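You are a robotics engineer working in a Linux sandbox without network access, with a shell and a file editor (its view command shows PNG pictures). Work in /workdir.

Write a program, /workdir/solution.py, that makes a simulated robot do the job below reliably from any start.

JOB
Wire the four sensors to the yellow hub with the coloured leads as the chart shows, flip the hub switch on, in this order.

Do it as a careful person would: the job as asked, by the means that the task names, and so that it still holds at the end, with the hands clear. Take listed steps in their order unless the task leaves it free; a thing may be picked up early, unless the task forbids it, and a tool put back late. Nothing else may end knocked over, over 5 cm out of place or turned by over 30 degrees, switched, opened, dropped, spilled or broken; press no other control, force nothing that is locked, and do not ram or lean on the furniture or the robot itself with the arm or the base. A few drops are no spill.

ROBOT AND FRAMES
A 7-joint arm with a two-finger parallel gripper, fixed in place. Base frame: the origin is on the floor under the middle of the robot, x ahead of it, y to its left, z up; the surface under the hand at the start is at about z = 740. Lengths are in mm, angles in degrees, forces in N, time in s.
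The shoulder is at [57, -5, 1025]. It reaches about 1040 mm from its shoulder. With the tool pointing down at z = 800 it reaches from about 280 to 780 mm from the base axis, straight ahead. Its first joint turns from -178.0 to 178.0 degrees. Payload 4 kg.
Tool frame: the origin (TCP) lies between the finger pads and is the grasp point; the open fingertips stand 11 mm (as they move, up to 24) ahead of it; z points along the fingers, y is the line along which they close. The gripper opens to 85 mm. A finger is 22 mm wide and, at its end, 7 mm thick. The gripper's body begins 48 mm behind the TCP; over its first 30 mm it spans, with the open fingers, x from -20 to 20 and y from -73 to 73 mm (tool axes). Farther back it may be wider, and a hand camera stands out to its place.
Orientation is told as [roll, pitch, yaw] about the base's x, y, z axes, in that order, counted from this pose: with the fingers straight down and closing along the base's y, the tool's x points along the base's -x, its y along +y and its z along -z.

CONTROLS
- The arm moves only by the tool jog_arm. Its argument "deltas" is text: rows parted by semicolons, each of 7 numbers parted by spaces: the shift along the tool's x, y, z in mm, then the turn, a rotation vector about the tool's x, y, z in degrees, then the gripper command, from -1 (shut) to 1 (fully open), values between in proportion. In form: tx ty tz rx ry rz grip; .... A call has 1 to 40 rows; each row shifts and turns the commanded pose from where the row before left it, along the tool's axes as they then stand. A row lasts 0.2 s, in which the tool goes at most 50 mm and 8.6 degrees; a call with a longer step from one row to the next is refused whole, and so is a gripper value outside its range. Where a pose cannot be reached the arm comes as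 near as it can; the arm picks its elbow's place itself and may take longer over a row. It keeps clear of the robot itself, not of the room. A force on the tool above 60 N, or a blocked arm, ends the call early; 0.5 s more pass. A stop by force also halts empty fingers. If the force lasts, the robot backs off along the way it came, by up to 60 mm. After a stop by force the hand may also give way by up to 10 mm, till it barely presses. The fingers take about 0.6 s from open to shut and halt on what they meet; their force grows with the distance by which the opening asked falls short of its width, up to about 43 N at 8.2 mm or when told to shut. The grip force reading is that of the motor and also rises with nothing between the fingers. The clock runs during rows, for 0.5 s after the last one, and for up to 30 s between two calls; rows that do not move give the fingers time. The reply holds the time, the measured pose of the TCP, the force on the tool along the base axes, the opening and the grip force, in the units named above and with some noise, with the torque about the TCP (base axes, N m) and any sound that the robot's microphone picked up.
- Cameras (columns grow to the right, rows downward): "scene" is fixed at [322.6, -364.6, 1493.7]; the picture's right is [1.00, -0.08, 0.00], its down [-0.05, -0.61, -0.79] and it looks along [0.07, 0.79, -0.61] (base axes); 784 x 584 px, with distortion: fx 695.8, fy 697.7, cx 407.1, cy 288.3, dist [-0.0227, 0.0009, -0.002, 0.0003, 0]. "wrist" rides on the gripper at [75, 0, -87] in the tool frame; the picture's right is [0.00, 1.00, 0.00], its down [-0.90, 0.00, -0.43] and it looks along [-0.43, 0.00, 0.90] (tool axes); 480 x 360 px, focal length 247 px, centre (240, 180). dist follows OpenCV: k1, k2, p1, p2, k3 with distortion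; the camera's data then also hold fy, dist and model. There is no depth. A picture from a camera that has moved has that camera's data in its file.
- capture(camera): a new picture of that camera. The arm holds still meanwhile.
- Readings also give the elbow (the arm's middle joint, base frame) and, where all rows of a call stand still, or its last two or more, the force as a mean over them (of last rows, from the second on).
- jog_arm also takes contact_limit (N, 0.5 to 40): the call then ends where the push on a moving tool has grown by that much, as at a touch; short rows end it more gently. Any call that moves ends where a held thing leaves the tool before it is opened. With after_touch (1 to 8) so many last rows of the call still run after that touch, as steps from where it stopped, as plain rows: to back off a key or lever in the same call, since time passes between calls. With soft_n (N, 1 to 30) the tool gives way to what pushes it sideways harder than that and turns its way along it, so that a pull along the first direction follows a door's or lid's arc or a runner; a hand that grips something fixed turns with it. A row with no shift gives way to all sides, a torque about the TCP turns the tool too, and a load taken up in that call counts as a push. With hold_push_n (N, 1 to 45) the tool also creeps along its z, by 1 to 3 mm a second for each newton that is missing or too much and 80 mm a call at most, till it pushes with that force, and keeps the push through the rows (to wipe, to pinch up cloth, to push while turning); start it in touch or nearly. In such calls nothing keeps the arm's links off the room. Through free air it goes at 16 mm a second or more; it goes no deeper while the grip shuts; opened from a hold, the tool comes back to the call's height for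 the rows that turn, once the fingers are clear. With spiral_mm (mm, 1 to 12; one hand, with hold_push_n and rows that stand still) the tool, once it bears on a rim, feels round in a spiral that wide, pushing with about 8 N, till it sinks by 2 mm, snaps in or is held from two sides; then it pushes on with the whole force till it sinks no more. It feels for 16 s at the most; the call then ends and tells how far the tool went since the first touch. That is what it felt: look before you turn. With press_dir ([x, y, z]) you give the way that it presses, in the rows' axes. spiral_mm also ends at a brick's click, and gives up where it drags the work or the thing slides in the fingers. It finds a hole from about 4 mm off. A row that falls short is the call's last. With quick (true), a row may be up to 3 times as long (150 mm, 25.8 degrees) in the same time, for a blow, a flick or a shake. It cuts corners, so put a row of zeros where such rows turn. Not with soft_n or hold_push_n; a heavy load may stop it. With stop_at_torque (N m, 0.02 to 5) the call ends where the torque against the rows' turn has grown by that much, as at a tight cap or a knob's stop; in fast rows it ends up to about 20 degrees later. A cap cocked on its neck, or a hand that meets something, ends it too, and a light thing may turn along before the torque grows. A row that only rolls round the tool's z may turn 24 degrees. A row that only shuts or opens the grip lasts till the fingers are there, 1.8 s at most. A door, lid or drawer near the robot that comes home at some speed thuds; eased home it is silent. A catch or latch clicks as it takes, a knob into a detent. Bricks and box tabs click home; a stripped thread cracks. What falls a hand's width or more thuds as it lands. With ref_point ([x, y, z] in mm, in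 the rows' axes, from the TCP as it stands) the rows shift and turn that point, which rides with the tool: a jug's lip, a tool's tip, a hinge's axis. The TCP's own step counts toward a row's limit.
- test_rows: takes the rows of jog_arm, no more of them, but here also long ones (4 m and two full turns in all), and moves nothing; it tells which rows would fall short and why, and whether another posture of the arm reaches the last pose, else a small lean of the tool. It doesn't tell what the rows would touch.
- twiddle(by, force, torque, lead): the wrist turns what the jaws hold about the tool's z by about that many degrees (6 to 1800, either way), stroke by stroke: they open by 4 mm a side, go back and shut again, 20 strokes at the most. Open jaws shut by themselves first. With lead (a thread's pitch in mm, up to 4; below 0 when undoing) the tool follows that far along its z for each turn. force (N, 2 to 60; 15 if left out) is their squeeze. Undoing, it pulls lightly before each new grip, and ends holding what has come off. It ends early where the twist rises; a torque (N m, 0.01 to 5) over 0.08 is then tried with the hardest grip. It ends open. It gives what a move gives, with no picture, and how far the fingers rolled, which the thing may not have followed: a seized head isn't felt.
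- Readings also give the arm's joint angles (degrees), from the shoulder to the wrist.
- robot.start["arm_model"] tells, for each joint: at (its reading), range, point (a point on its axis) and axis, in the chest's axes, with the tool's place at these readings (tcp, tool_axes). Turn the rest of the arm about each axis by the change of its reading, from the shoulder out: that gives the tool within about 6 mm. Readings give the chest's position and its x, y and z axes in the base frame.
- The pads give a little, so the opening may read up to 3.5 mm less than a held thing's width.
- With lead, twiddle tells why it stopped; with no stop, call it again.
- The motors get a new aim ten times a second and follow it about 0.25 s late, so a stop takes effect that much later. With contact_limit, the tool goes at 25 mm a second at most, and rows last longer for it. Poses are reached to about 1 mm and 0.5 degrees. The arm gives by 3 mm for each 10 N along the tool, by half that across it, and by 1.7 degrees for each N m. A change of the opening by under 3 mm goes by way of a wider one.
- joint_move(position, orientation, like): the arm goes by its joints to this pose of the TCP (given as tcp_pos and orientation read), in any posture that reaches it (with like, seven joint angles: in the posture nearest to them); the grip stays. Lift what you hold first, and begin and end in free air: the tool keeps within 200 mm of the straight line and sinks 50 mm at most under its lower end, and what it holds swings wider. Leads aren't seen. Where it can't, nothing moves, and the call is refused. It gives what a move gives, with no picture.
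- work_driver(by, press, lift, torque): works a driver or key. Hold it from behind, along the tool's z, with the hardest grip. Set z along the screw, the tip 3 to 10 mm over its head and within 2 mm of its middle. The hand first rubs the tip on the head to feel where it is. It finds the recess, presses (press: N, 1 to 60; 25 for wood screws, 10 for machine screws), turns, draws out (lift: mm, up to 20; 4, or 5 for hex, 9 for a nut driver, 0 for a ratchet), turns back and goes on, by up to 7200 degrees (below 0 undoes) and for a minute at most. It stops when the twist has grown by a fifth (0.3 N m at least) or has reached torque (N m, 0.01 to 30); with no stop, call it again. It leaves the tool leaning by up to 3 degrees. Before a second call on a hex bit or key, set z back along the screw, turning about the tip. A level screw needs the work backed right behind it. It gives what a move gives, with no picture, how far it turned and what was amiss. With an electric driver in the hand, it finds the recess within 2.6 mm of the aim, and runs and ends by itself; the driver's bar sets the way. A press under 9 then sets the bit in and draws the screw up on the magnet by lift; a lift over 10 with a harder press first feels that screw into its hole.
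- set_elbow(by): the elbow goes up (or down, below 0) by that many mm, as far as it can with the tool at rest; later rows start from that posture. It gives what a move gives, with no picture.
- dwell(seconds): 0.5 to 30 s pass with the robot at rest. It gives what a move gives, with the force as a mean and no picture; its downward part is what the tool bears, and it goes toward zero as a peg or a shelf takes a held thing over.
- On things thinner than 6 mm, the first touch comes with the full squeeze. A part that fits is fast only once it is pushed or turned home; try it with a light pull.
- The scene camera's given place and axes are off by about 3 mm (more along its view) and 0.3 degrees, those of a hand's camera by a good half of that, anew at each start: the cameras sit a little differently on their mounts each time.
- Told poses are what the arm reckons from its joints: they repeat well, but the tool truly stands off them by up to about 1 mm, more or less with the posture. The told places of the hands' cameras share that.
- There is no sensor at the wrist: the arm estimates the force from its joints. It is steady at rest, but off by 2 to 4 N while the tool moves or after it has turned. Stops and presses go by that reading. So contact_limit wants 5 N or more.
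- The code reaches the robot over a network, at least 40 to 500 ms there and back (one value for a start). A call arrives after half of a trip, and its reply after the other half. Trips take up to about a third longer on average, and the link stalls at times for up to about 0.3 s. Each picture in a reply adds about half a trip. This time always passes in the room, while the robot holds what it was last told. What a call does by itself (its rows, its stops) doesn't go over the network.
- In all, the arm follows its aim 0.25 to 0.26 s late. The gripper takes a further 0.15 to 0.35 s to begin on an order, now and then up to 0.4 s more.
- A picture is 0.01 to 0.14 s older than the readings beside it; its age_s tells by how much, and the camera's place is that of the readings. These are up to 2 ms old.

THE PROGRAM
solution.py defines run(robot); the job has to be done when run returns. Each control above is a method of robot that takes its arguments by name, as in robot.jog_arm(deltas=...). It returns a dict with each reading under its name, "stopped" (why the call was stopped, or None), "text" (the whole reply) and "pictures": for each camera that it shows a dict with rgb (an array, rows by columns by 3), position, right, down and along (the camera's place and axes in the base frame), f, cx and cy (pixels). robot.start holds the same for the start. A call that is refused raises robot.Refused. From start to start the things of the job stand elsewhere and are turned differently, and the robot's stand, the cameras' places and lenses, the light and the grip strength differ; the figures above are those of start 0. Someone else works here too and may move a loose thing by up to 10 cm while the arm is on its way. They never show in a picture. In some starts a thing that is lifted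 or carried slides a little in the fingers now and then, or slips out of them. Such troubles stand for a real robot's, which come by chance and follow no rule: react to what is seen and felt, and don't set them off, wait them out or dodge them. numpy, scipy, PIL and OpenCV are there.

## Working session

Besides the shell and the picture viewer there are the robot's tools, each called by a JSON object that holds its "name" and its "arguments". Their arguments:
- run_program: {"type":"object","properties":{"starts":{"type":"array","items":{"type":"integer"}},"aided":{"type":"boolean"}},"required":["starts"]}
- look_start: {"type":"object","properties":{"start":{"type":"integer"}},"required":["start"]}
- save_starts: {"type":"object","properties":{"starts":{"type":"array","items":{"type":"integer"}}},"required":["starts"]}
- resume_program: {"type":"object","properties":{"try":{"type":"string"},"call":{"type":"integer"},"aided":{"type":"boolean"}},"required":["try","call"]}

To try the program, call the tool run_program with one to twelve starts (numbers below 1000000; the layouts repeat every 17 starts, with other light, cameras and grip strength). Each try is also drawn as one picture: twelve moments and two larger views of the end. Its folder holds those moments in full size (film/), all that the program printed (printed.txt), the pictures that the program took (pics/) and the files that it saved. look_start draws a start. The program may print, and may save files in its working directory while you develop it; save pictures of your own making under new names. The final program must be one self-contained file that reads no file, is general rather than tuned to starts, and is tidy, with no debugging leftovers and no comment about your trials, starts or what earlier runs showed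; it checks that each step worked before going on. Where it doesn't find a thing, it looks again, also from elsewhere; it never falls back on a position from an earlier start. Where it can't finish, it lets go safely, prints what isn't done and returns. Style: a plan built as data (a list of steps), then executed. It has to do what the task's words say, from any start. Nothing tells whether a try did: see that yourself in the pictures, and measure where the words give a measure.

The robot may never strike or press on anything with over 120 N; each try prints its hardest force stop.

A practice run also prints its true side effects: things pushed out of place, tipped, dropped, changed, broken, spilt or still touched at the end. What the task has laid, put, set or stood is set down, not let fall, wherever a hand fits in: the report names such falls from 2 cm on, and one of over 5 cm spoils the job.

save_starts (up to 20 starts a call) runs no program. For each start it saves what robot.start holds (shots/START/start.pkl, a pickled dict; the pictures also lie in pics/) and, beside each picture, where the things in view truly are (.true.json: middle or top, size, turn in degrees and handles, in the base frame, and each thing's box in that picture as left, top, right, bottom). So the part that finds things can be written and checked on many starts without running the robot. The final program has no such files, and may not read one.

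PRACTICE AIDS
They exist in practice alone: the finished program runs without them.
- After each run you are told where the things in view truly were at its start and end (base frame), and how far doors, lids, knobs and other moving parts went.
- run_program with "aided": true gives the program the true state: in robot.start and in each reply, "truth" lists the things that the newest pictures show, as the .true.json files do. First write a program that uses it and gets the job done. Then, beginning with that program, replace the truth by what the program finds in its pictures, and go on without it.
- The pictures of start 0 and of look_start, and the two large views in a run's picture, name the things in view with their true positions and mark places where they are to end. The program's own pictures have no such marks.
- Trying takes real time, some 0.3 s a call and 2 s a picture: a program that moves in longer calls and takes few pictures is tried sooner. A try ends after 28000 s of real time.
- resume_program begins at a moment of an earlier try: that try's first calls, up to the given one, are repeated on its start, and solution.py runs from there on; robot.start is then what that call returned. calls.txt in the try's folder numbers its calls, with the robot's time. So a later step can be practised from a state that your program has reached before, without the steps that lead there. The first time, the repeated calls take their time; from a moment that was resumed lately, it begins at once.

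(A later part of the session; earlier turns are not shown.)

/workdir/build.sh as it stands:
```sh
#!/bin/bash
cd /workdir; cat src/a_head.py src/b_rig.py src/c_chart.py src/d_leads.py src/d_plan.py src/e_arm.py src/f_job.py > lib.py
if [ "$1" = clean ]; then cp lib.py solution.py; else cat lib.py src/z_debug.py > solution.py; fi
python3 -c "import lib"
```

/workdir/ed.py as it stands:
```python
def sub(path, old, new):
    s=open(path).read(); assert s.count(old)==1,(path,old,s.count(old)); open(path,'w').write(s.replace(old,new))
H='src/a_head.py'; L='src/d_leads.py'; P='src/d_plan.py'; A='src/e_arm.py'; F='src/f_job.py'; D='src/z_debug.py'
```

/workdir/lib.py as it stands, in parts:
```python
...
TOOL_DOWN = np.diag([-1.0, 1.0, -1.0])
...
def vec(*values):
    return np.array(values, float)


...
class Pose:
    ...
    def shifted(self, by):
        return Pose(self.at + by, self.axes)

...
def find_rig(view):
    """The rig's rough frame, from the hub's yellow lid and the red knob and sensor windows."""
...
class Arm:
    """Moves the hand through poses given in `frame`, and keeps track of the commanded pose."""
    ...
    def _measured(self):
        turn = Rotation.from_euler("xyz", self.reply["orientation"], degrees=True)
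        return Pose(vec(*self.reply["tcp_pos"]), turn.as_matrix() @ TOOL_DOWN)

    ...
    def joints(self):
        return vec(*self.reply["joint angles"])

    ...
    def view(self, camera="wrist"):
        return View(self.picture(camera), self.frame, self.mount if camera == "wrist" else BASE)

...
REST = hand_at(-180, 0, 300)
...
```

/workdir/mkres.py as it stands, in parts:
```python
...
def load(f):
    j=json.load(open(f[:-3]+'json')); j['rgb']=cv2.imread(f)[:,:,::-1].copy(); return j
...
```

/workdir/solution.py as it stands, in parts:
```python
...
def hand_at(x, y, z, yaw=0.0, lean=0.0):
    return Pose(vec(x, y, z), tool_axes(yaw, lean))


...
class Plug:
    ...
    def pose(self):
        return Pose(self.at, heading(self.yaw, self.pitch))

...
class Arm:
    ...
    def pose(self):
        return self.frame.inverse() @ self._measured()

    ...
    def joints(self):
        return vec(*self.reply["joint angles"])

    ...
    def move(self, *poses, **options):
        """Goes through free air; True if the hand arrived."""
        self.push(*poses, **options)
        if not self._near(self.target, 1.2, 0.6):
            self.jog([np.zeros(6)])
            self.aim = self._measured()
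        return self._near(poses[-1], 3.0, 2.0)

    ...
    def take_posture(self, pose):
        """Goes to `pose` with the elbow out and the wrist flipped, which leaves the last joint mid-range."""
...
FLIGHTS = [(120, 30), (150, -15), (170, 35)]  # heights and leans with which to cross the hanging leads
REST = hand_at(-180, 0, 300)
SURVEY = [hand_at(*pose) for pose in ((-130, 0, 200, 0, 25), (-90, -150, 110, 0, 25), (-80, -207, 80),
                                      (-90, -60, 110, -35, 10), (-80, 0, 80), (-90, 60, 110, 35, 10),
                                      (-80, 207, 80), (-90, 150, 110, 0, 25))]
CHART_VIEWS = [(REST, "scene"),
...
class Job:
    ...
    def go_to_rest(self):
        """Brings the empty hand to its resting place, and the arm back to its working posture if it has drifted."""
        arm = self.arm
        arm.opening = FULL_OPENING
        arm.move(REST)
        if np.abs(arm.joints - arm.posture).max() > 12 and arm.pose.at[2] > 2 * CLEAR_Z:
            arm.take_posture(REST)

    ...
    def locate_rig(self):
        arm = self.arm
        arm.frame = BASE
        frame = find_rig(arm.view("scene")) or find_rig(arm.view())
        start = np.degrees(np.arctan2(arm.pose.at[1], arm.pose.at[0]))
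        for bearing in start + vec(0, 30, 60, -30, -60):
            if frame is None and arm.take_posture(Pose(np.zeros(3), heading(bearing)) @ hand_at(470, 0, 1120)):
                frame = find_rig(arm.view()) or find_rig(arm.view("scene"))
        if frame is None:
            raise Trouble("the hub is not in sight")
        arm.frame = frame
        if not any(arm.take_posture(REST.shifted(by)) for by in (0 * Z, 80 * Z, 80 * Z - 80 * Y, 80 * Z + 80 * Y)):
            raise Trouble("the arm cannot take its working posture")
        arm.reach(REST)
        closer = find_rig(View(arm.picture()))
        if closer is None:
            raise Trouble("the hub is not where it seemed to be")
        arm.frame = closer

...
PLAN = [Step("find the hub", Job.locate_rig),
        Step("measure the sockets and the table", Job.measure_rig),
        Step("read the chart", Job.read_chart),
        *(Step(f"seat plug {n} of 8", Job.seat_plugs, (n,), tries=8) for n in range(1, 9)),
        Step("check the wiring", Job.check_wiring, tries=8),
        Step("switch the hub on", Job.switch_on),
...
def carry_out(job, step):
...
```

View /workdir/v/a.png

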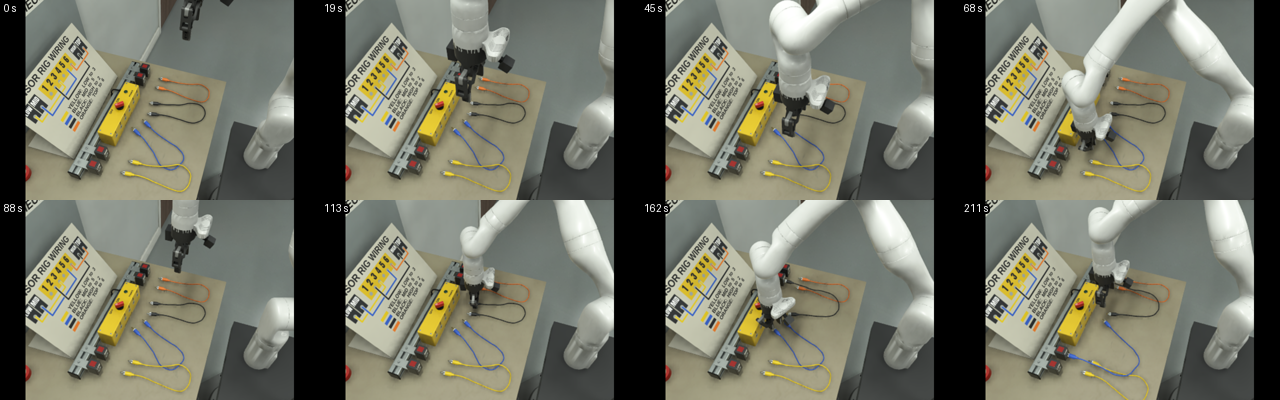

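```bash
cd /workdir; cat lib.py > solution.py; cat >> solution.py <<'E'
def run(robot):
    arm=Arm(robot); arm.frame=find_rig(arm.view("scene"))
    s=robot.start; out=open('probe.txt','w')
    print(s['tcp_pos'],s['orientation'],s['joint angles'],arm.frame.at,file=out,flush=True)
    for by in [(0,0,0),(0,0,80),(0,-80,80),(0,80,80),(60,0,80),(120,0,120),(60,0,160),(60,120,120),(60,-120,120)]:
        goal=arm.frame@REST.shifted(vec(*by))
        bearing=np.degrees(np.arctan2(goal.at[1],goal.at[0]))
        angles=Rotation.from_matrix(goal.axes@TOOL_DOWN).as_euler("xyz",degrees=True)
        try:
            r=robot.joint_move(position=goal.at.tolist(),orientation=angles.tolist(),like=[float(bearing)-30,30,-60,90,-150,-85,-35])
            print(by,'OK',r['joint angles'],r['stopped'],file=out,flush=True)
        except robot.Refused as e:
            print(by,'NO',str(e)[:260],file=out,flush=True); continue
        try:
            r=robot.joint_move(position=list(s['tcp_pos']),orientation=list(s['orientation']),like=list(s['joint angles']))
            print('   back',np.abs(np.subtract(r['joint angles'],s['joint angles'])).max().round(),file=out,flush=True)
        except robot.Refused as e:
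            print('   no way back',file=out,flush=True); break
E
python3 - <<'E'
import pickle,glob,numpy as np
for f in sorted(glob.glob('shots/*/start.pkl'),key=lambda f:int(f.split('/')[1])%17):
    n=int(f.split('/')[1]); s=pickle.load(open(f,'rb'))
    r=np.hypot(*s['tcp_pos'][:2])
    if n%17 in (5,10) or r<400: print(n,n%17,np.round(s['tcp_pos']),round(r))
E
```

```text
2057 0 [ 191.  324. 1119.] 376
2074 0 [ 191.  324. 1113.] 376
17 0 [   5.  376. 1115.] 376
700009 0 [  -2.  376. 1175.] 377
2075 1 [ 186.  328. 1185.] 377
700027 1 [ 184.  328. 1192.] 376
35 1 [  43.  374. 1122.] 376
2024 1 [ 193.  323. 1161.] 376
2092 1 [  27.  375. 1173.] 376
2041 1 [ 229.  298. 1168.] 376
18 1 [ 206.  314. 1160.] 376
2007 1 [  32.  374. 1142.] 376
2058 1 [ 203.  317. 1180.] 376
700028 2 [ 342.  158. 1166.] 376
2 2 [ 151.  344. 1120.] 376
2093 2 [   6.  376. 1166.] 376
2008 2 [ 330.  181. 1176.] 376
2059 2 [ -13.  376. 1162.] 376
2042 2 [ 157.  341. 1143.] 376
2094 3 [ 126.  354. 1092.] 376
2009 3 [ 375.   30. 1171.] 376
2060 3 [ 372.   59. 1186.] 377
700029 3 [  82.  368. 1187.] 377
20 3 [ 129.  353. 1146.] 376
2077 3 [ 374.  -39. 1193.] 376
2095 4 [   6.  376. 1106.] 376
2061 4 [  96.  364. 1128.] 376
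2044 4 [ 117.  358. 1090.] 376
4 4 [ 267.  266. 1164.] 377
2078 4 [ 203.  316. 1104.] 376
2027 4 [  89.  365. 1173.] 376
5 5 [ 447.  244. 1139.] 509
700014 5 [ 286. -244. 1152.] 376
2062 5 [ 386.  248. 1116.] 459
2011 5 [ 367.  279. 1181.] 461
2096 5 [ 414. -199. 1108.] 460
22 5 [ 375.   29. 1144.] 376
2079 5 [ 365.  -90. 1188.] 376
700031 5 [ 417.  108. 1156.] 431
2028 5 [ 375.   30. 1126.] 377
2045 5 [ 419. -191. 1101.] 460
2029 6 [ 332.  176. 1148.] 376
6 6 [ 149.  346. 1132.] 376
2046 6 [ 333.  176. 1177.] 376
700032 6 [ 366.   86. 1168.] 376
700015 6 [  91.  365. 1131.] 376
700033 7 [  79.  367. 1127.] 376
2030 7 [ 164.  338. 1095.] 376
700016 7 [ 274.  258. 1119.] 377
2047 7 [ 184.  328. 1139.] 376
24 7 [  70.  370. 1145.] 376
2013 7 [ 214.  309. 1191.] 376
7 7 [  90.  365. 1102.] 376
2081 7 [ 218.  307. 1194.] 376
2031 8 [ 223.  303. 1192.] 376
2014 8 [ 376.   -4. 1153.] 376
25 8 [  81.  367. 1086.] 376
700034 8 [ 370.   71. 1175.] 377
700017 8 [  46.  373. 1086.] 376
2048 8 [  46.  374. 1122.] 376
2082 8 [ 285.  245. 1188.] 376
2065 8 [ 127.  354. 1119.] 376
700035 9 [ 117.  358. 1189.] 376
700018 9 [ 154.  343. 1107.] 376
2032 9 [ 153.  344. 1134.] 376
2049 9 [ 135.  351. 1086.] 376
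2050 10 [ 399.  228. 1141.] 460
27 10 [ 361.  107. 1145.] 377
700002 10 [ 371.   65. 1176.] 377
700036 10 [ 376.  -14. 1140.] 376
2033 10 [ 385.  241. 1189.] 454
2084 10 [ 351.  297. 1173.] 460
2067 10 [ 364.   94. 1156.] 376
10 10 [ 362.  101. 1180.] 376
2016 10 [ 398.  230. 1135.] 460
700019 10 [ 318.  277. 1141.] 422
2051 11 [  99.  363. 1152.] 376
2085 11 [ 209.  313. 1172.] 376
2000 11 [  50.  373. 1139.] 376
2068 11 [  83.  367. 1115.] 376
2017 11 [ 372.   60. 1134.] 376
700003 11 [  62.  371. 1182.] 376
700037 11 [ 106.  361. 1166.] 376
700020 11 [ 336.  169. 1174.] 376
700021 12 [ 149.  345. 1149.] 376
2018 12 [  -5.  376. 1092.] 376
29 12 [  98.  363. 1131.] 376
2069 12 [  49.  373. 1129.] 376
12 12 [ 140.  349. 1098.] 376
2019 13 [ 105.  362. 1172.] 376
700022 13 [ 346.  149. 1153.] 376
2036 13 [ 3.760e+02 -1.000e+00  1.138e+03] 376
13 13 [  95.  364. 1133.] 377
700039 13 [ 377.    0. 1142.] 377
700023 14 [  22.  376. 1185.] 376
2071 14 [ 202.  317. 1122.] 376
700006 14 [ 376.   25. 1164.] 377
2003 14 [ 331.  179. 1177.] 377
31 14 [  60.  371. 1153.] 376
2037 14 [ 279.  253. 1159.] 376
700007 15 [ 100.  362. 1157.] 376
2038 15 [ 358.  116. 1144.] 376
2089 15 [ 217.  307. 1196.] 376
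2072 15 [ 173.  334. 1195.] 376
2004 15 [ 376.   -8. 1172.] 376
700024 15 [ 136.  351. 1174.] 377
33 16 [ 244.  287. 1124.] 377
2005 16 [ 274.  259. 1177.] 376
2073 16 [ 330.  180. 1156.] 376
700025 16 [ 144.  348. 1143.] 376
2056 16 [ 362.  103. 1149.] 376
```

{"name": "run_program", "arguments": {"starts": [948253,635521,359878], "aided": true}}

```text
start 948253: the program ran to its end; ended at 46 s after 10 calls; force stops 0; side effects: none; picture: runs/048_start948253/film.png
truly, at the start (base frame, mm): yellow lead middle [350.0, 170.0, 744.0]; yellow plug middle [481.0, 208.0, 747.0], turned -82.0 degrees; yellow plug middle [472.0, 161.0, 747.0], turned -85.0 degrees; black lead middle [363.0, -109.0, 743.0]; black plug middle [482.0, -55.0, 747.0], turned -77.0 degrees; black plug middle [493.0, -108.0, 747.0], turned -77.0 degrees; orange lead middle [371.0, -224.0, 743.0]; orange plug middle [498.0, -193.0, 747.0], turned -88.0 degrees; orange plug middle [500.0, -247.0, 747.0], turned -88.0 degrees; blue lead middle [391.0, 79.0, 743.0]; blue plug middle [517.0, 41.0, 747.0], turned -117.0 degrees; blue plug middle [491.0, -6.0, 747.0], turned -119.0 degrees; hub switch middle [592.0, 0.0, 831.0], turned to 0.0 degrees (shut 0.0, open 90.0)
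truly, at the end (base frame, mm): yellow lead middle [350.0, 170.0, 744.0]; yellow plug middle [481.0, 208.0, 747.0], turned -82.0 degrees; yellow plug middle [472.0, 161.0, 747.0], turned -85.0 degrees; black lead middle [363.0, -109.0, 743.0]; black plug middle [482.0, -55.0, 747.0], turned -77.0 degrees; black plug middle [493.0, -108.0, 747.0], turned -77.0 degrees; orange lead middle [371.0, -224.0, 743.0]; orange plug middle [498.0, -193.0, 747.0], turned -88.0 degrees; orange plug middle [500.0, -247.0, 747.0], turned -88.0 degrees; blue lead middle [391.0, 79.0, 743.0]; blue plug middle [517.0, 41.0, 747.0], turned -117.0 degrees; blue plug middle [491.0, -6.0, 747.0], turned -119.0 degrees; hub switch middle [592.0, 0.0, 831.0], turned to 0.0 degrees (shut 0.0, open 90.0)
truly, parts that move: hub switch turns from 0 (shut) to 90 (open) degrees: 0 at the start, 0 to 0 on the way, 0 at the end

start 635521: the program ran to its end; ended at 73 s after 13 calls; force stops 0; side effects: none; picture: runs/048_start635521/film.png
truly, at the start (base frame, mm): yellow lead middle [350.0, 170.0, 744.0]; yellow plug middle [481.0, 208.0, 747.0], turned -82.0 degrees; yellow plug middle [472.0, 161.0, 747.0], turned -85.0 degrees; black lead middle [363.0, -109.0, 743.0]; black plug middle [482.0, -55.0, 747.0], turned -77.0 degrees; black plug middle [494.0, -107.0, 747.0], turned -77.0 degrees; orange lead middle [371.0, -224.0, 743.0]; orange plug middle [498.0, -193.0, 747.0], turned -88.0 degrees; orange plug middle [500.0, -247.0, 747.0], turned -88.0 degrees; blue lead middle [391.0, 79.0, 743.0]; blue plug middle [517.0, 42.0, 747.0], turned -117.0 degrees; blue plug middle [491.0, -6.0, 747.0], turned -119.0 degrees; hub switch middle [592.0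, 0.0, 831.0], turned to 0.0 degrees (shut 0.0, open 90.0)
truly, at the end (base frame, mm): yellow lead middle [350.0, 170.0, 744.0]; yellow plug middle [481.0, 208.0, 747.0], turned -82.0 degrees; yellow plug middle [472.0, 161.0, 747.0], turned -85.0 degrees; black lead middle [363.0, -109.0, 743.0]; black plug middle [482.0, -55.0, 747.0], turned -77.0 degrees; black plug middle [494.0, -107.0, 747.0], turned -77.0 degrees; orange lead middle [371.0, -224.0, 743.0]; orange plug middle [498.0, -193.0, 747.0], turned -88.0 degrees; orange plug middle [500.0, -247.0, 747.0], turned -88.0 degrees; blue lead middle [391.0, 79.0, 743.0]; blue plug middle [517.0, 42.0, 747.0], turned -117.0 degrees; blue plug middle [491.0, -6.0, 747.0], turned -119.0 degrees; hub switch middle [592.0, 0.0, 831.0], turned to 0.0 degrees (shut 0.0, open 90.0)
truly, parts that move: hub switch turns from 0 (shut) to 90 (open) degrees: 0 at the start, 0 to 0 on the way, 0 at the end

start 359878: the program ran to its end; ended at 13 s after 3 calls; force stops 0; side effects: none; picture: runs/048_start359878/film.png
truly, at the start (base frame, mm): yellow lead middle [301.0, 48.0, 744.0]; yellow plug middle [400.0, 133.0, 747.0], turned -61.0 degrees; yellow plug middle [426.0, 86.0, 747.0], turned -62.0 degrees; black lead middle [342.0, -169.0, 743.0]; black plug middle [467.0, -132.0, 747.0], turned -86.0 degrees; black plug middle [471.0, -186.0, 747.0], turned -86.0 degrees; orange lead middle [415.0, -298.0, 743.0]; orange plug middle [541.0, -263.0, 747.0], turned -86.0 degrees; orange plug middle [544.0, -316.0, 747.0], turned -86.0 degrees; blue lead middle [391.0, 20.0, 743.0]; blue plug middle [519.0, 45.0, 747.0], turned -91.0 degrees; blue plug middle [518.0, -9.0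, 747.0], turned -91.0 degrees; hub switch middle [592.0, -50.0, 831.0], turned to 0.0 degrees (shut 0.0, open 90.0)
truly, at the end (base frame, mm): yellow lead middle [301.0, 48.0, 744.0]; yellow plug middle [400.0, 133.0, 747.0], turned -61.0 degrees; yellow plug middle [426.0, 86.0, 747.0], turned -62.0 degrees; black lead middle [342.0, -169.0, 743.0]; black plug middle [467.0, -132.0, 747.0], turned -86.0 degrees; black plug middle [471.0, -186.0, 747.0], turned -86.0 degrees; orange lead middle [415.0, -298.0, 743.0]; orange plug middle [541.0, -263.0, 747.0], turned -86.0 degrees; orange plug middle [544.0, -316.0, 747.0], turned -86.0 degrees; blue lead middle [391.0, 20.0, 743.0]; blue plug middle [519.0, 45.0, 747.0], turned -91.0 degrees; blue plug middle [518.0, -9.0, 747.0], turned -91.0 degrees; hub switch middle [592.0, -50.0, 831.0], turned to 0.0 degrees (shut 0.0, open 90.0); wiring chart middle [800.0, -109.0, 873.0], turned -93.0 degrees
truly, parts that move: hub switch turns from 0 (shut) to 90 (open) degrees: 0 at the start, 0 to 0 on the way, 0 at the end
```

```bash
cd /workdir; cp solution.py probe_posture.py; cp solution_v9_clean.py solution.py; cat runs/048*/probe.txt
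```

```text
[365.9, -85.8, 1156.4] [0.0, 0.0, -0.1] [-9.7, 0.4, 6.3, 85.9, -0.1, 93.8, -164.1] [590.18879533 -46.32551584 740.        ]
(0, 0, 0) OK [-62.2, 19.3, -71.9, 98.6, -161.0, -75.8, -13.7] None
   no way back
[390.5, 242.7, 1174.0] [0.0, 0.0, 0.0] [33.1, 13.8, -4.2, 67.1, 1.0, 99.1, 143.0] [588.60493499  -4.75390232 740.        ]
(0, 0, 0) OK [-55.3, 17.3, -69.9, 99.5, -163.1, -74.8, -18.6] None
   back 1.0
(0, 0, 80) NO it found no way there; nothing moved
(0, -80, 80) NO it found no way there; nothing moved
(0, 80, 80) OK [-39.8, 14.4, -67.1, 85.5, -166.7, -88.6, -27.6] None
   back 2.0
(60, 0, 80) NO it found no way there; nothing moved
(120, 0, 120) NO it found no way there; nothing moved
(60, 0, 160) NO it found no way there; nothing moved
(60, 120, 120) NO it found no way there; nothing moved
(60, -120, 120) OK [-53.7, 27.2, -67.0, 65.5, -154.4, -102.0, -5.6] None
   no way back
[366.8, -84.5, 1185.1] [0.0, 0.0, 0.0] [0.3, 0.6, 16.3, 80.4, -0.2, 98.9, -164.0] [592.31305654   8.35028634 740.        ]
(0, 0, 0) NO it found no way there; nothing moved
(0, 0, 80) NO it found no way there; nothing moved
(0, -80, 80) NO it found no way there; nothing moved
(0, 80, 80) NO it found no way there; nothing moved
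(60, 0, 80) NO it found no way there; nothing moved
(120, 0, 120) OK [-26.8, 32.6, -61.4, 55.2, -150.7, -105.7, -22.0] None
   back 4.0
(60, 0, 160) OK [-33.9, 24.5, -64.5, 59.5, -156.6, -108.0, -21.3] None
   no way back
```

```bash
cd /workdir; cat > t29.py <<'E'
import glob,os,sys,collections
C=collections.Counter(); hard=[]
for d in sorted(d for p in sys.argv[1:] for d in glob.glob('runs/'+p)):
    calls=[l.split()[-1] for l in open(d+'/calls.txt')]
    ns=sorted(int(os.path.basename(f)[:3]) for f in glob.glob(d+'/pics/*.png') if not os.path.basename(f).startswith('000'))
    if 'joint_move' not in calls: continue
    j=calls.index('joint_move'); k=calls[:j].count('capture')
    if len(ns)<=k: continue
    c=calls.index('capture',j)+1
    n=ns[k]-c; C[n]+=1
    if n>2: hard.append((d[5:],int(d.split('start')[1])%17,n))
print(sorted(C.items()),hard)
E
python3 t29.py '03[0-9]*' '04[0-7]*'; python3 - <<'E'
from ed import *
sub(F,'''REST = hand_at(-180, 0, 300)
''','''REST = hand_at(-180, 0, 300)
# A way into the working posture is not found to every pose, so there are many to choose from.
ENTRIES = [REST.shifted(vec(x, y, x + z)) for x in (0, 40, 80, 120) for z in (0, 60) for y in (0, 60, -60, 120, -120)]
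''')
sub(F,'''        if not any(arm.take_posture(REST.shifted(by)) for by in (0 * Z, 80 * Z, 80 * Z - 80 * Y, 80 * Z + 80 * Y)):
''','''        if not any(map(arm.take_posture, ENTRIES)):
            arm.move(arm.pose.shifted((REST.at + vec(80, 0, 80) - arm.pose.at) / 2))
''')
E
./build.sh clean; awk 'length>120' solution.py; cp solution.py solution_v10_clean.py; cat >> solution.py <<'E'
def run(robot):
    job=Job(Arm(robot))
    ok=carry_out(job,PLAN[0]); job.go_to_rest()
    print(ok,job.arm.joints.round())
E
```

```text
[(1, 111), (3, 1), (12, 1)] [('043_start304529', 8, 3), ('047_start948253', 10, 12)]
```

{"name": "run_program", "arguments": {"starts": [948253,304529], "aided": true}}

```text
start 948253: the program ran to its end; ended at 22 s after 7 calls; force stops 0; side effects: none; picture: runs/049_start948253/film.png
truly, at the start (base frame, mm): yellow lead middle [350.0, 170.0, 744.0]; yellow plug middle [481.0, 208.0, 747.0], turned -82.0 degrees; yellow plug middle [472.0, 161.0, 747.0], turned -85.0 degrees; black lead middle [363.0, -109.0, 743.0]; black plug middle [482.0, -55.0, 747.0], turned -77.0 degrees; black plug middle [493.0, -108.0, 747.0], turned -77.0 degrees; orange lead middle [371.0, -224.0, 743.0]; orange plug middle [498.0, -193.0, 747.0], turned -88.0 degrees; orange plug middle [500.0, -247.0, 747.0], turned -88.0 degrees; blue lead middle [391.0, 79.0, 743.0]; blue plug middle [517.0, 41.0, 747.0], turned -117.0 degrees; blue plug middle [491.0, -6.0, 747.0], turned -119.0 degrees; hub switch middle [592.0, 0.0, 831.0], turned to 0.0 degrees (shut 0.0, open 90.0)
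truly, at the end (base frame, mm): yellow lead middle [350.0, 170.0, 744.0]; yellow plug middle [481.0, 208.0, 747.0], turned -82.0 degrees; yellow plug middle [472.0, 161.0, 747.0], turned -85.0 degrees; black lead middle [363.0, -109.0, 743.0]; black plug middle [482.0, -55.0, 747.0], turned -77.0 degrees; black plug middle [493.0, -108.0, 747.0], turned -77.0 degrees; orange lead middle [371.0, -224.0, 743.0]; orange plug middle [498.0, -193.0, 747.0], turned -88.0 degrees; orange plug middle [500.0, -247.0, 747.0], turned -88.0 degrees; blue lead middle [391.0, 79.0, 743.0]; blue plug middle [517.0, 41.0, 747.0], turned -117.0 degrees; blue plug middle [491.0, -6.0, 747.0], turned -119.0 degrees; hub switch middle [592.0, 0.0, 831.0], turned to 0.0 degrees (shut 0.0, open 90.0); wiring chart middle [792.0, 16.0, 873.0], turned -87.0 degrees
truly, parts that move: hub switch turns from 0 (shut) to 90 (open) degrees: 0 at the start, 0 to 0 on the way, 0 at the end
True [ -53.   16.  -67.   99. -165.  -75.  -19.]

start 304529: the program ran to its end; ended at 25 s after 6 calls; force stops 0; side effects: none; picture: runs/049_start304529/film.png
truly, at the start (base frame, mm): yellow lead middle [167.0, 503.0, 743.0]; yellow plug middle [267.0, 588.0, 747.0], turned -62.0 degrees; yellow plug middle [293.0, 540.0, 747.0], turned -62.0 degrees; black lead middle [354.0, 211.0, 743.0]; black plug middle [421.0, 323.0, 747.0], turned -43.0 degrees; black plug middle [460.0, 287.0, 747.0], turned -43.0 degrees; orange lead middle [475.0, 117.0, 743.0]; orange plug middle [493.0, 246.0, 747.0], turned -20.0 degrees; orange plug middle [544.0, 228.0, 747.0], turned -20.0 degrees; blue lead middle [210.0, 380.0, 743.0]; blue plug middle [324.0, 444.0, 747.0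], turned -72.0 degrees; blue plug middle [340.0, 393.0, 747.0], turned -72.0 degrees; hub switch middle [489.0, 419.0, 831.0], turned to 0.0 degrees (shut 0.0, open 90.0)
truly, at the end (base frame, mm): yellow lead middle [167.0, 503.0, 743.0]; yellow plug middle [267.0, 588.0, 747.0], turned -62.0 degrees; yellow plug middle [293.0, 540.0, 747.0], turned -62.0 degrees; black lead middle [354.0, 211.0, 743.0]; black plug middle [421.0, 323.0, 747.0], turned -43.0 degrees; black plug middle [460.0, 287.0, 747.0], turned -43.0 degrees; orange lead middle [475.0, 117.0, 743.0]; orange plug middle [493.0, 246.0, 747.0], turned -20.0 degrees; orange plug middle [544.0, 228.0, 747.0], turned -20.0 degrees; blue lead middle [210.0, 380.0, 743.0]; blue plug middle [324.0, 444.0, 747.0], turned -72.0 degrees; blue plug middle [340.0, 393.0, 747.0], turned -72.0 degrees; hub switch middle [489.0, 419.0, 831.0], turned to 0.0 degrees (shut 0.0, open 90.0); wiring chart middle [626.0, 583.0, 873.0], turned -44.0 degrees
truly, parts that move: hub switch turns from 0 (shut) to 90 (open) degrees: 0 at the start, 0 to 0 on the way, 0 at the end
True [   3.   28.  -64.   87. -155.  -81.  -23.]
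```

```bash
cd /workdir; python3 t29.py '049*'; cat lib.py > solution.py; cat >> solution.py <<'E'
def run(robot):
    job=Job(Arm(robot)); far=ENTRIES[::-1]; ENTRIES[:]=[]
    carry_out(job,replace(PLAN[0],tries=1)); print(job.arm.pose.at.round())
    ENTRIES[:]=far[int(robot.start['tcp_pos'][2])%10:]
    ok=carry_out(job,PLAN[0]); job.go_to_rest()
    print(ok,job.arm.joints.round())
E
```

```text
[(2, 2)] []
```

{"name": "run_program", "arguments": {"starts": [948253,304529,700014,2059], "aided": true}}

```text
start 948253: the program ran to its end; ended at 21 s after 8 calls; force stops 0; side effects: none; picture: runs/050_start948253/film.png
truly, at the start (base frame, mm): yellow lead middle [350.0, 170.0, 744.0]; yellow plug middle [481.0, 208.0, 747.0], turned -82.0 degrees; yellow plug middle [472.0, 161.0, 747.0], turned -85.0 degrees; black lead middle [363.0, -109.0, 743.0]; black plug middle [482.0, -55.0, 747.0], turned -77.0 degrees; black plug middle [493.0, -108.0, 747.0], turned -77.0 degrees; orange lead middle [371.0, -224.0, 743.0]; orange plug middle [498.0, -193.0, 747.0], turned -88.0 degrees; orange plug middle [500.0, -247.0, 747.0], turned -88.0 degrees; blue lead middle [391.0, 79.0, 743.0]; blue plug middle [517.0, 41.0, 747.0], turned -117.0 degrees; blue plug middle [491.0, -6.0, 747.0], turned -119.0 degrees; hub switch middle [592.0, 0.0, 831.0], turned to 0.0 degrees (shut 0.0, open 90.0)
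truly, at the end (base frame, mm): yellow lead middle [350.0, 170.0, 744.0]; yellow plug middle [481.0, 208.0, 747.0], turned -82.0 degrees; yellow plug middle [472.0, 161.0, 747.0], turned -85.0 degrees; black lead middle [363.0, -109.0, 743.0]; black plug middle [482.0, -55.0, 747.0], turned -77.0 degrees; black plug middle [493.0, -108.0, 747.0], turned -77.0 degrees; orange lead middle [371.0, -224.0, 743.0]; orange plug middle [498.0, -193.0, 747.0], turned -88.0 degrees; orange plug middle [500.0, -247.0, 747.0], turned -88.0 degrees; blue lead middle [391.0, 79.0, 743.0]; blue plug middle [517.0, 41.0, 747.0], turned -117.0 degrees; blue plug middle [491.0, -6.0, 747.0], turned -119.0 degrees; hub switch middle [592.0, 0.0, 831.0], turned to 0.0 degrees (shut 0.0, open 90.0); wiring chart middle [792.0, 16.0, 873.0], turned -87.0 degrees
truly, parts that move: hub switch turns from 0 (shut) to 90 (open) degrees: 0 at the start, 0 to 0 on the way, 0 at the end
find the hub: the arm cannot take its working posture
[-163.  -47.  413.]
True [ -55.   18.  -72.  100. -163.  -75.  -21.]

start 304529: the program ran to its end; ended at 21 s after 14 calls; force stops 0; side effects: none; picture: runs/050_start304529/film.png
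truly, at the start (base frame, mm): yellow lead middle [167.0, 503.0, 743.0]; yellow plug middle [267.0, 588.0, 747.0], turned -62.0 degrees; yellow plug middle [293.0, 540.0, 747.0], turned -62.0 degrees; black lead middle [354.0, 211.0, 743.0]; black plug middle [421.0, 323.0, 747.0], turned -43.0 degrees; black plug middle [460.0, 287.0, 747.0], turned -43.0 degrees; orange lead middle [475.0, 117.0, 743.0]; orange plug middle [493.0, 246.0, 747.0], turned -20.0 degrees; orange plug middle [544.0, 228.0, 747.0], turned -20.0 degrees; blue lead middle [210.0, 380.0, 743.0]; blue plug middle [324.0, 444.0, 747.0], turned -72.0 degrees; blue plug middle [340.0, 393.0, 747.0], turned -72.0 degrees; hub switch middle [489.0, 419.0, 831.0], turned to 0.0 degrees (shut 0.0, open 90.0)
truly, at the end (base frame, mm): yellow lead middle [167.0, 503.0, 743.0]; yellow plug middle [267.0, 588.0, 747.0], turned -62.0 degrees; yellow plug middle [293.0, 540.0, 747.0], turned -62.0 degrees; black lead middle [354.0, 211.0, 743.0]; black plug middle [421.0, 323.0, 747.0], turned -43.0 degrees; black plug middle [460.0, 287.0, 747.0], turned -43.0 degrees; orange lead middle [475.0, 117.0, 743.0]; orange plug middle [493.0, 246.0, 747.0], turned -20.0 degrees; orange plug middle [544.0, 228.0, 747.0], turned -20.0 degrees; blue lead middle [210.0, 380.0, 743.0]; blue plug middle [324.0, 444.0, 747.0], turned -72.0 degrees; blue plug middle [340.0, 393.0, 747.0], turned -72.0 degrees; hub switch middle [489.0, 419.0, 831.0], turned to 0.0 degrees (shut 0.0, open 90.0); wiring chart middle [626.0, 583.0, 873.0], turned -44.0 degrees
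truly, parts that move: hub switch turns from 0 (shut) to 90 (open) degrees: 0 at the start, 0 to 0 on the way, 0 at the end
find the hub: the arm cannot take its working posture
[-194. -122.  370.]
True [   2.   29.  -65.   87. -154.  -81.  -23.]

start 700014: the program ran to its end; ended at 25 s after 8 calls; force stops 0; side effects: none; picture: runs/050_start700014/film.png
truly, at the start (base frame, mm): yellow lead middle [301.0, 48.0, 744.0]; yellow plug middle [400.0, 134.0, 747.0], turned -61.0 degrees; yellow plug middle [426.0, 86.0, 747.0], turned -62.0 degrees; black lead middle [342.0, -169.0, 743.0]; black plug middle [467.0, -132.0, 747.0], turned -86.0 degrees; black plug middle [471.0, -186.0, 747.0], turned -86.0 degrees; orange lead middle [415.0, -298.0, 743.0]; orange plug middle [541.0, -262.0, 747.0], turned -86.0 degrees; orange plug middle [545.0, -316.0, 747.0], turned -86.0 degrees; blue lead middle [391.0, 21.0, 743.0]; blue plug middle [519.0, 45.0, 747.0], turned -91.0 degrees; blue plug middle [518.0, -9.0, 747.0], turned -91.0 degrees; hub switch middle [592.0, -50.0, 831.0], turned to 0.0 degrees (shut 0.0, open 90.0)
truly, at the end (base frame, mm): yellow lead middle [301.0, 48.0, 744.0]; yellow plug middle [400.0, 134.0, 747.0], turned -61.0 degrees; yellow plug middle [426.0, 86.0, 747.0], turned -62.0 degrees; black lead middle [342.0, -169.0, 743.0]; black plug middle [467.0, -132.0, 747.0], turned -86.0 degrees; black plug middle [471.0, -186.0, 747.0], turned -86.0 degrees; orange lead middle [415.0, -298.0, 743.0]; orange plug middle [541.0, -262.0, 747.0], turned -86.0 degrees; orange plug middle [545.0, -316.0, 747.0], turned -86.0 degrees; blue lead middle [391.0, 21.0, 743.0]; blue plug middle [519.0, 45.0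, 747.0], turned -91.0 degrees; blue plug middle [518.0, -9.0, 747.0], turned -91.0 degrees; hub switch middle [592.0, -50.0, 831.0], turned to 0.0 degrees (shut 0.0, open 90.0); wiring chart middle [800.0, -108.0, 873.0], turned -93.0 degrees
truly, parts that move: hub switch turns from 0 (shut) to 90 (open) degrees: 0 at the start, 0 to 0 on the way, 0 at the end
find the hub: the arm cannot take its working posture
[-204.  -95.  397.]
True [ -62.   20.  -72.   98. -161.  -76.  -13.]

start 2059: the program ran to its end; ended at 22 s after 12 calls; force stops 0; side effects: none; picture: runs/050_start2059/film.png
truly, at the start (base frame, mm): yellow lead middle [131.0, 532.0, 743.0]; yellow plug middle [243.0, 599.0, 747.0], turned -71.0 degrees; yellow plug middle [261.0, 548.0, 747.0], turned -71.0 degrees; black lead middle [361.0, 262.0, 744.0]; black plug middle [411.0, 383.0, 747.0], turned -36.0 degrees; black plug middle [455.0, 351.0, 747.0], turned -36.0 degrees; orange lead middle [334.0, 127.0, 743.0]; orange plug middle [390.0, 245.0, 747.0], turned -37.0 degrees; orange plug middle [433.0, 213.0, 747.0], turned -37.0 degrees; blue lead middle [257.0, 355.0, 743.0]; blue plug middle [280.0, 483.0, 747.0], turned -22.0 degrees; blue plug middle [330.0, 463.0, 747.0], turned -22.0 degrees; hub switch middle [419.0, 489.0, 831.0], turned to 0.0 degrees (shut 0.0, open 90.0)
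truly, at the end (base frame, mm): yellow lead middle [131.0, 532.0, 743.0]; yellow plug middle [243.0, 599.0, 747.0], turned -71.0 degrees; yellow plug middle [261.0, 548.0, 747.0], turned -71.0 degrees; black lead middle [361.0, 262.0, 744.0]; black plug middle [411.0, 383.0, 747.0], turned -36.0 degrees; black plug middle [455.0, 351.0, 747.0], turned -36.0 degrees; orange lead middle [334.0, 127.0, 743.0]; orange plug middle [390.0, 245.0, 747.0], turned -37.0 degrees; orange plug middle [433.0, 213.0, 747.0], turned -37.0 degrees; blue lead middle [257.0, 355.0, 743.0]; blue plug middle [280.0, 483.0, 747.0], turned -22.0 degrees; blue plug middle [330.0, 463.0, 747.0], turned -22.0 degrees; hub switch middle [419.0, 489.0, 831.0], turned to 0.0 degrees (shut 0.0, open 90.0)
truly, parts that move: hub switch turns from 0 (shut) to 90 (open) degrees: 0 at the start, 0 to 0 on the way, 0 at the end
find the hub: the arm cannot take its working posture
[-248.  109.  401.]
True [  19.   28.  -60.   86. -156.  -81.  -37.]
```

```bash
cd /workdir; python3 t29.py '050*'; ./build.sh clean; rm -rf src_v10; cp -r src src_v10; md5sum solution.py solution_v10_clean.py; python3 -c "
import random
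random.seed(1010)
out=[]
for L in [10,5,8,2,6,9,1,11,14,16,4,13]:
    while True:
        s=random.randrange(5000,1000000)
        if s%17==L: out.append(s);break
print(out)"
```

```text
[(1, 2), (4, 1), (6, 1)] [('050_start2059', 2, 4), ('050_start304529', 8, 6)]
2e33bea5943735d8ef434de132ab4c35  solution.py
2e33bea5943735d8ef434de132ab4c35  solution_v10_clean.py
[20070, 548561, 665524, 316389, 218983, 404184, 555765, 746209, 515777, 238696, 547608, 739853]
```

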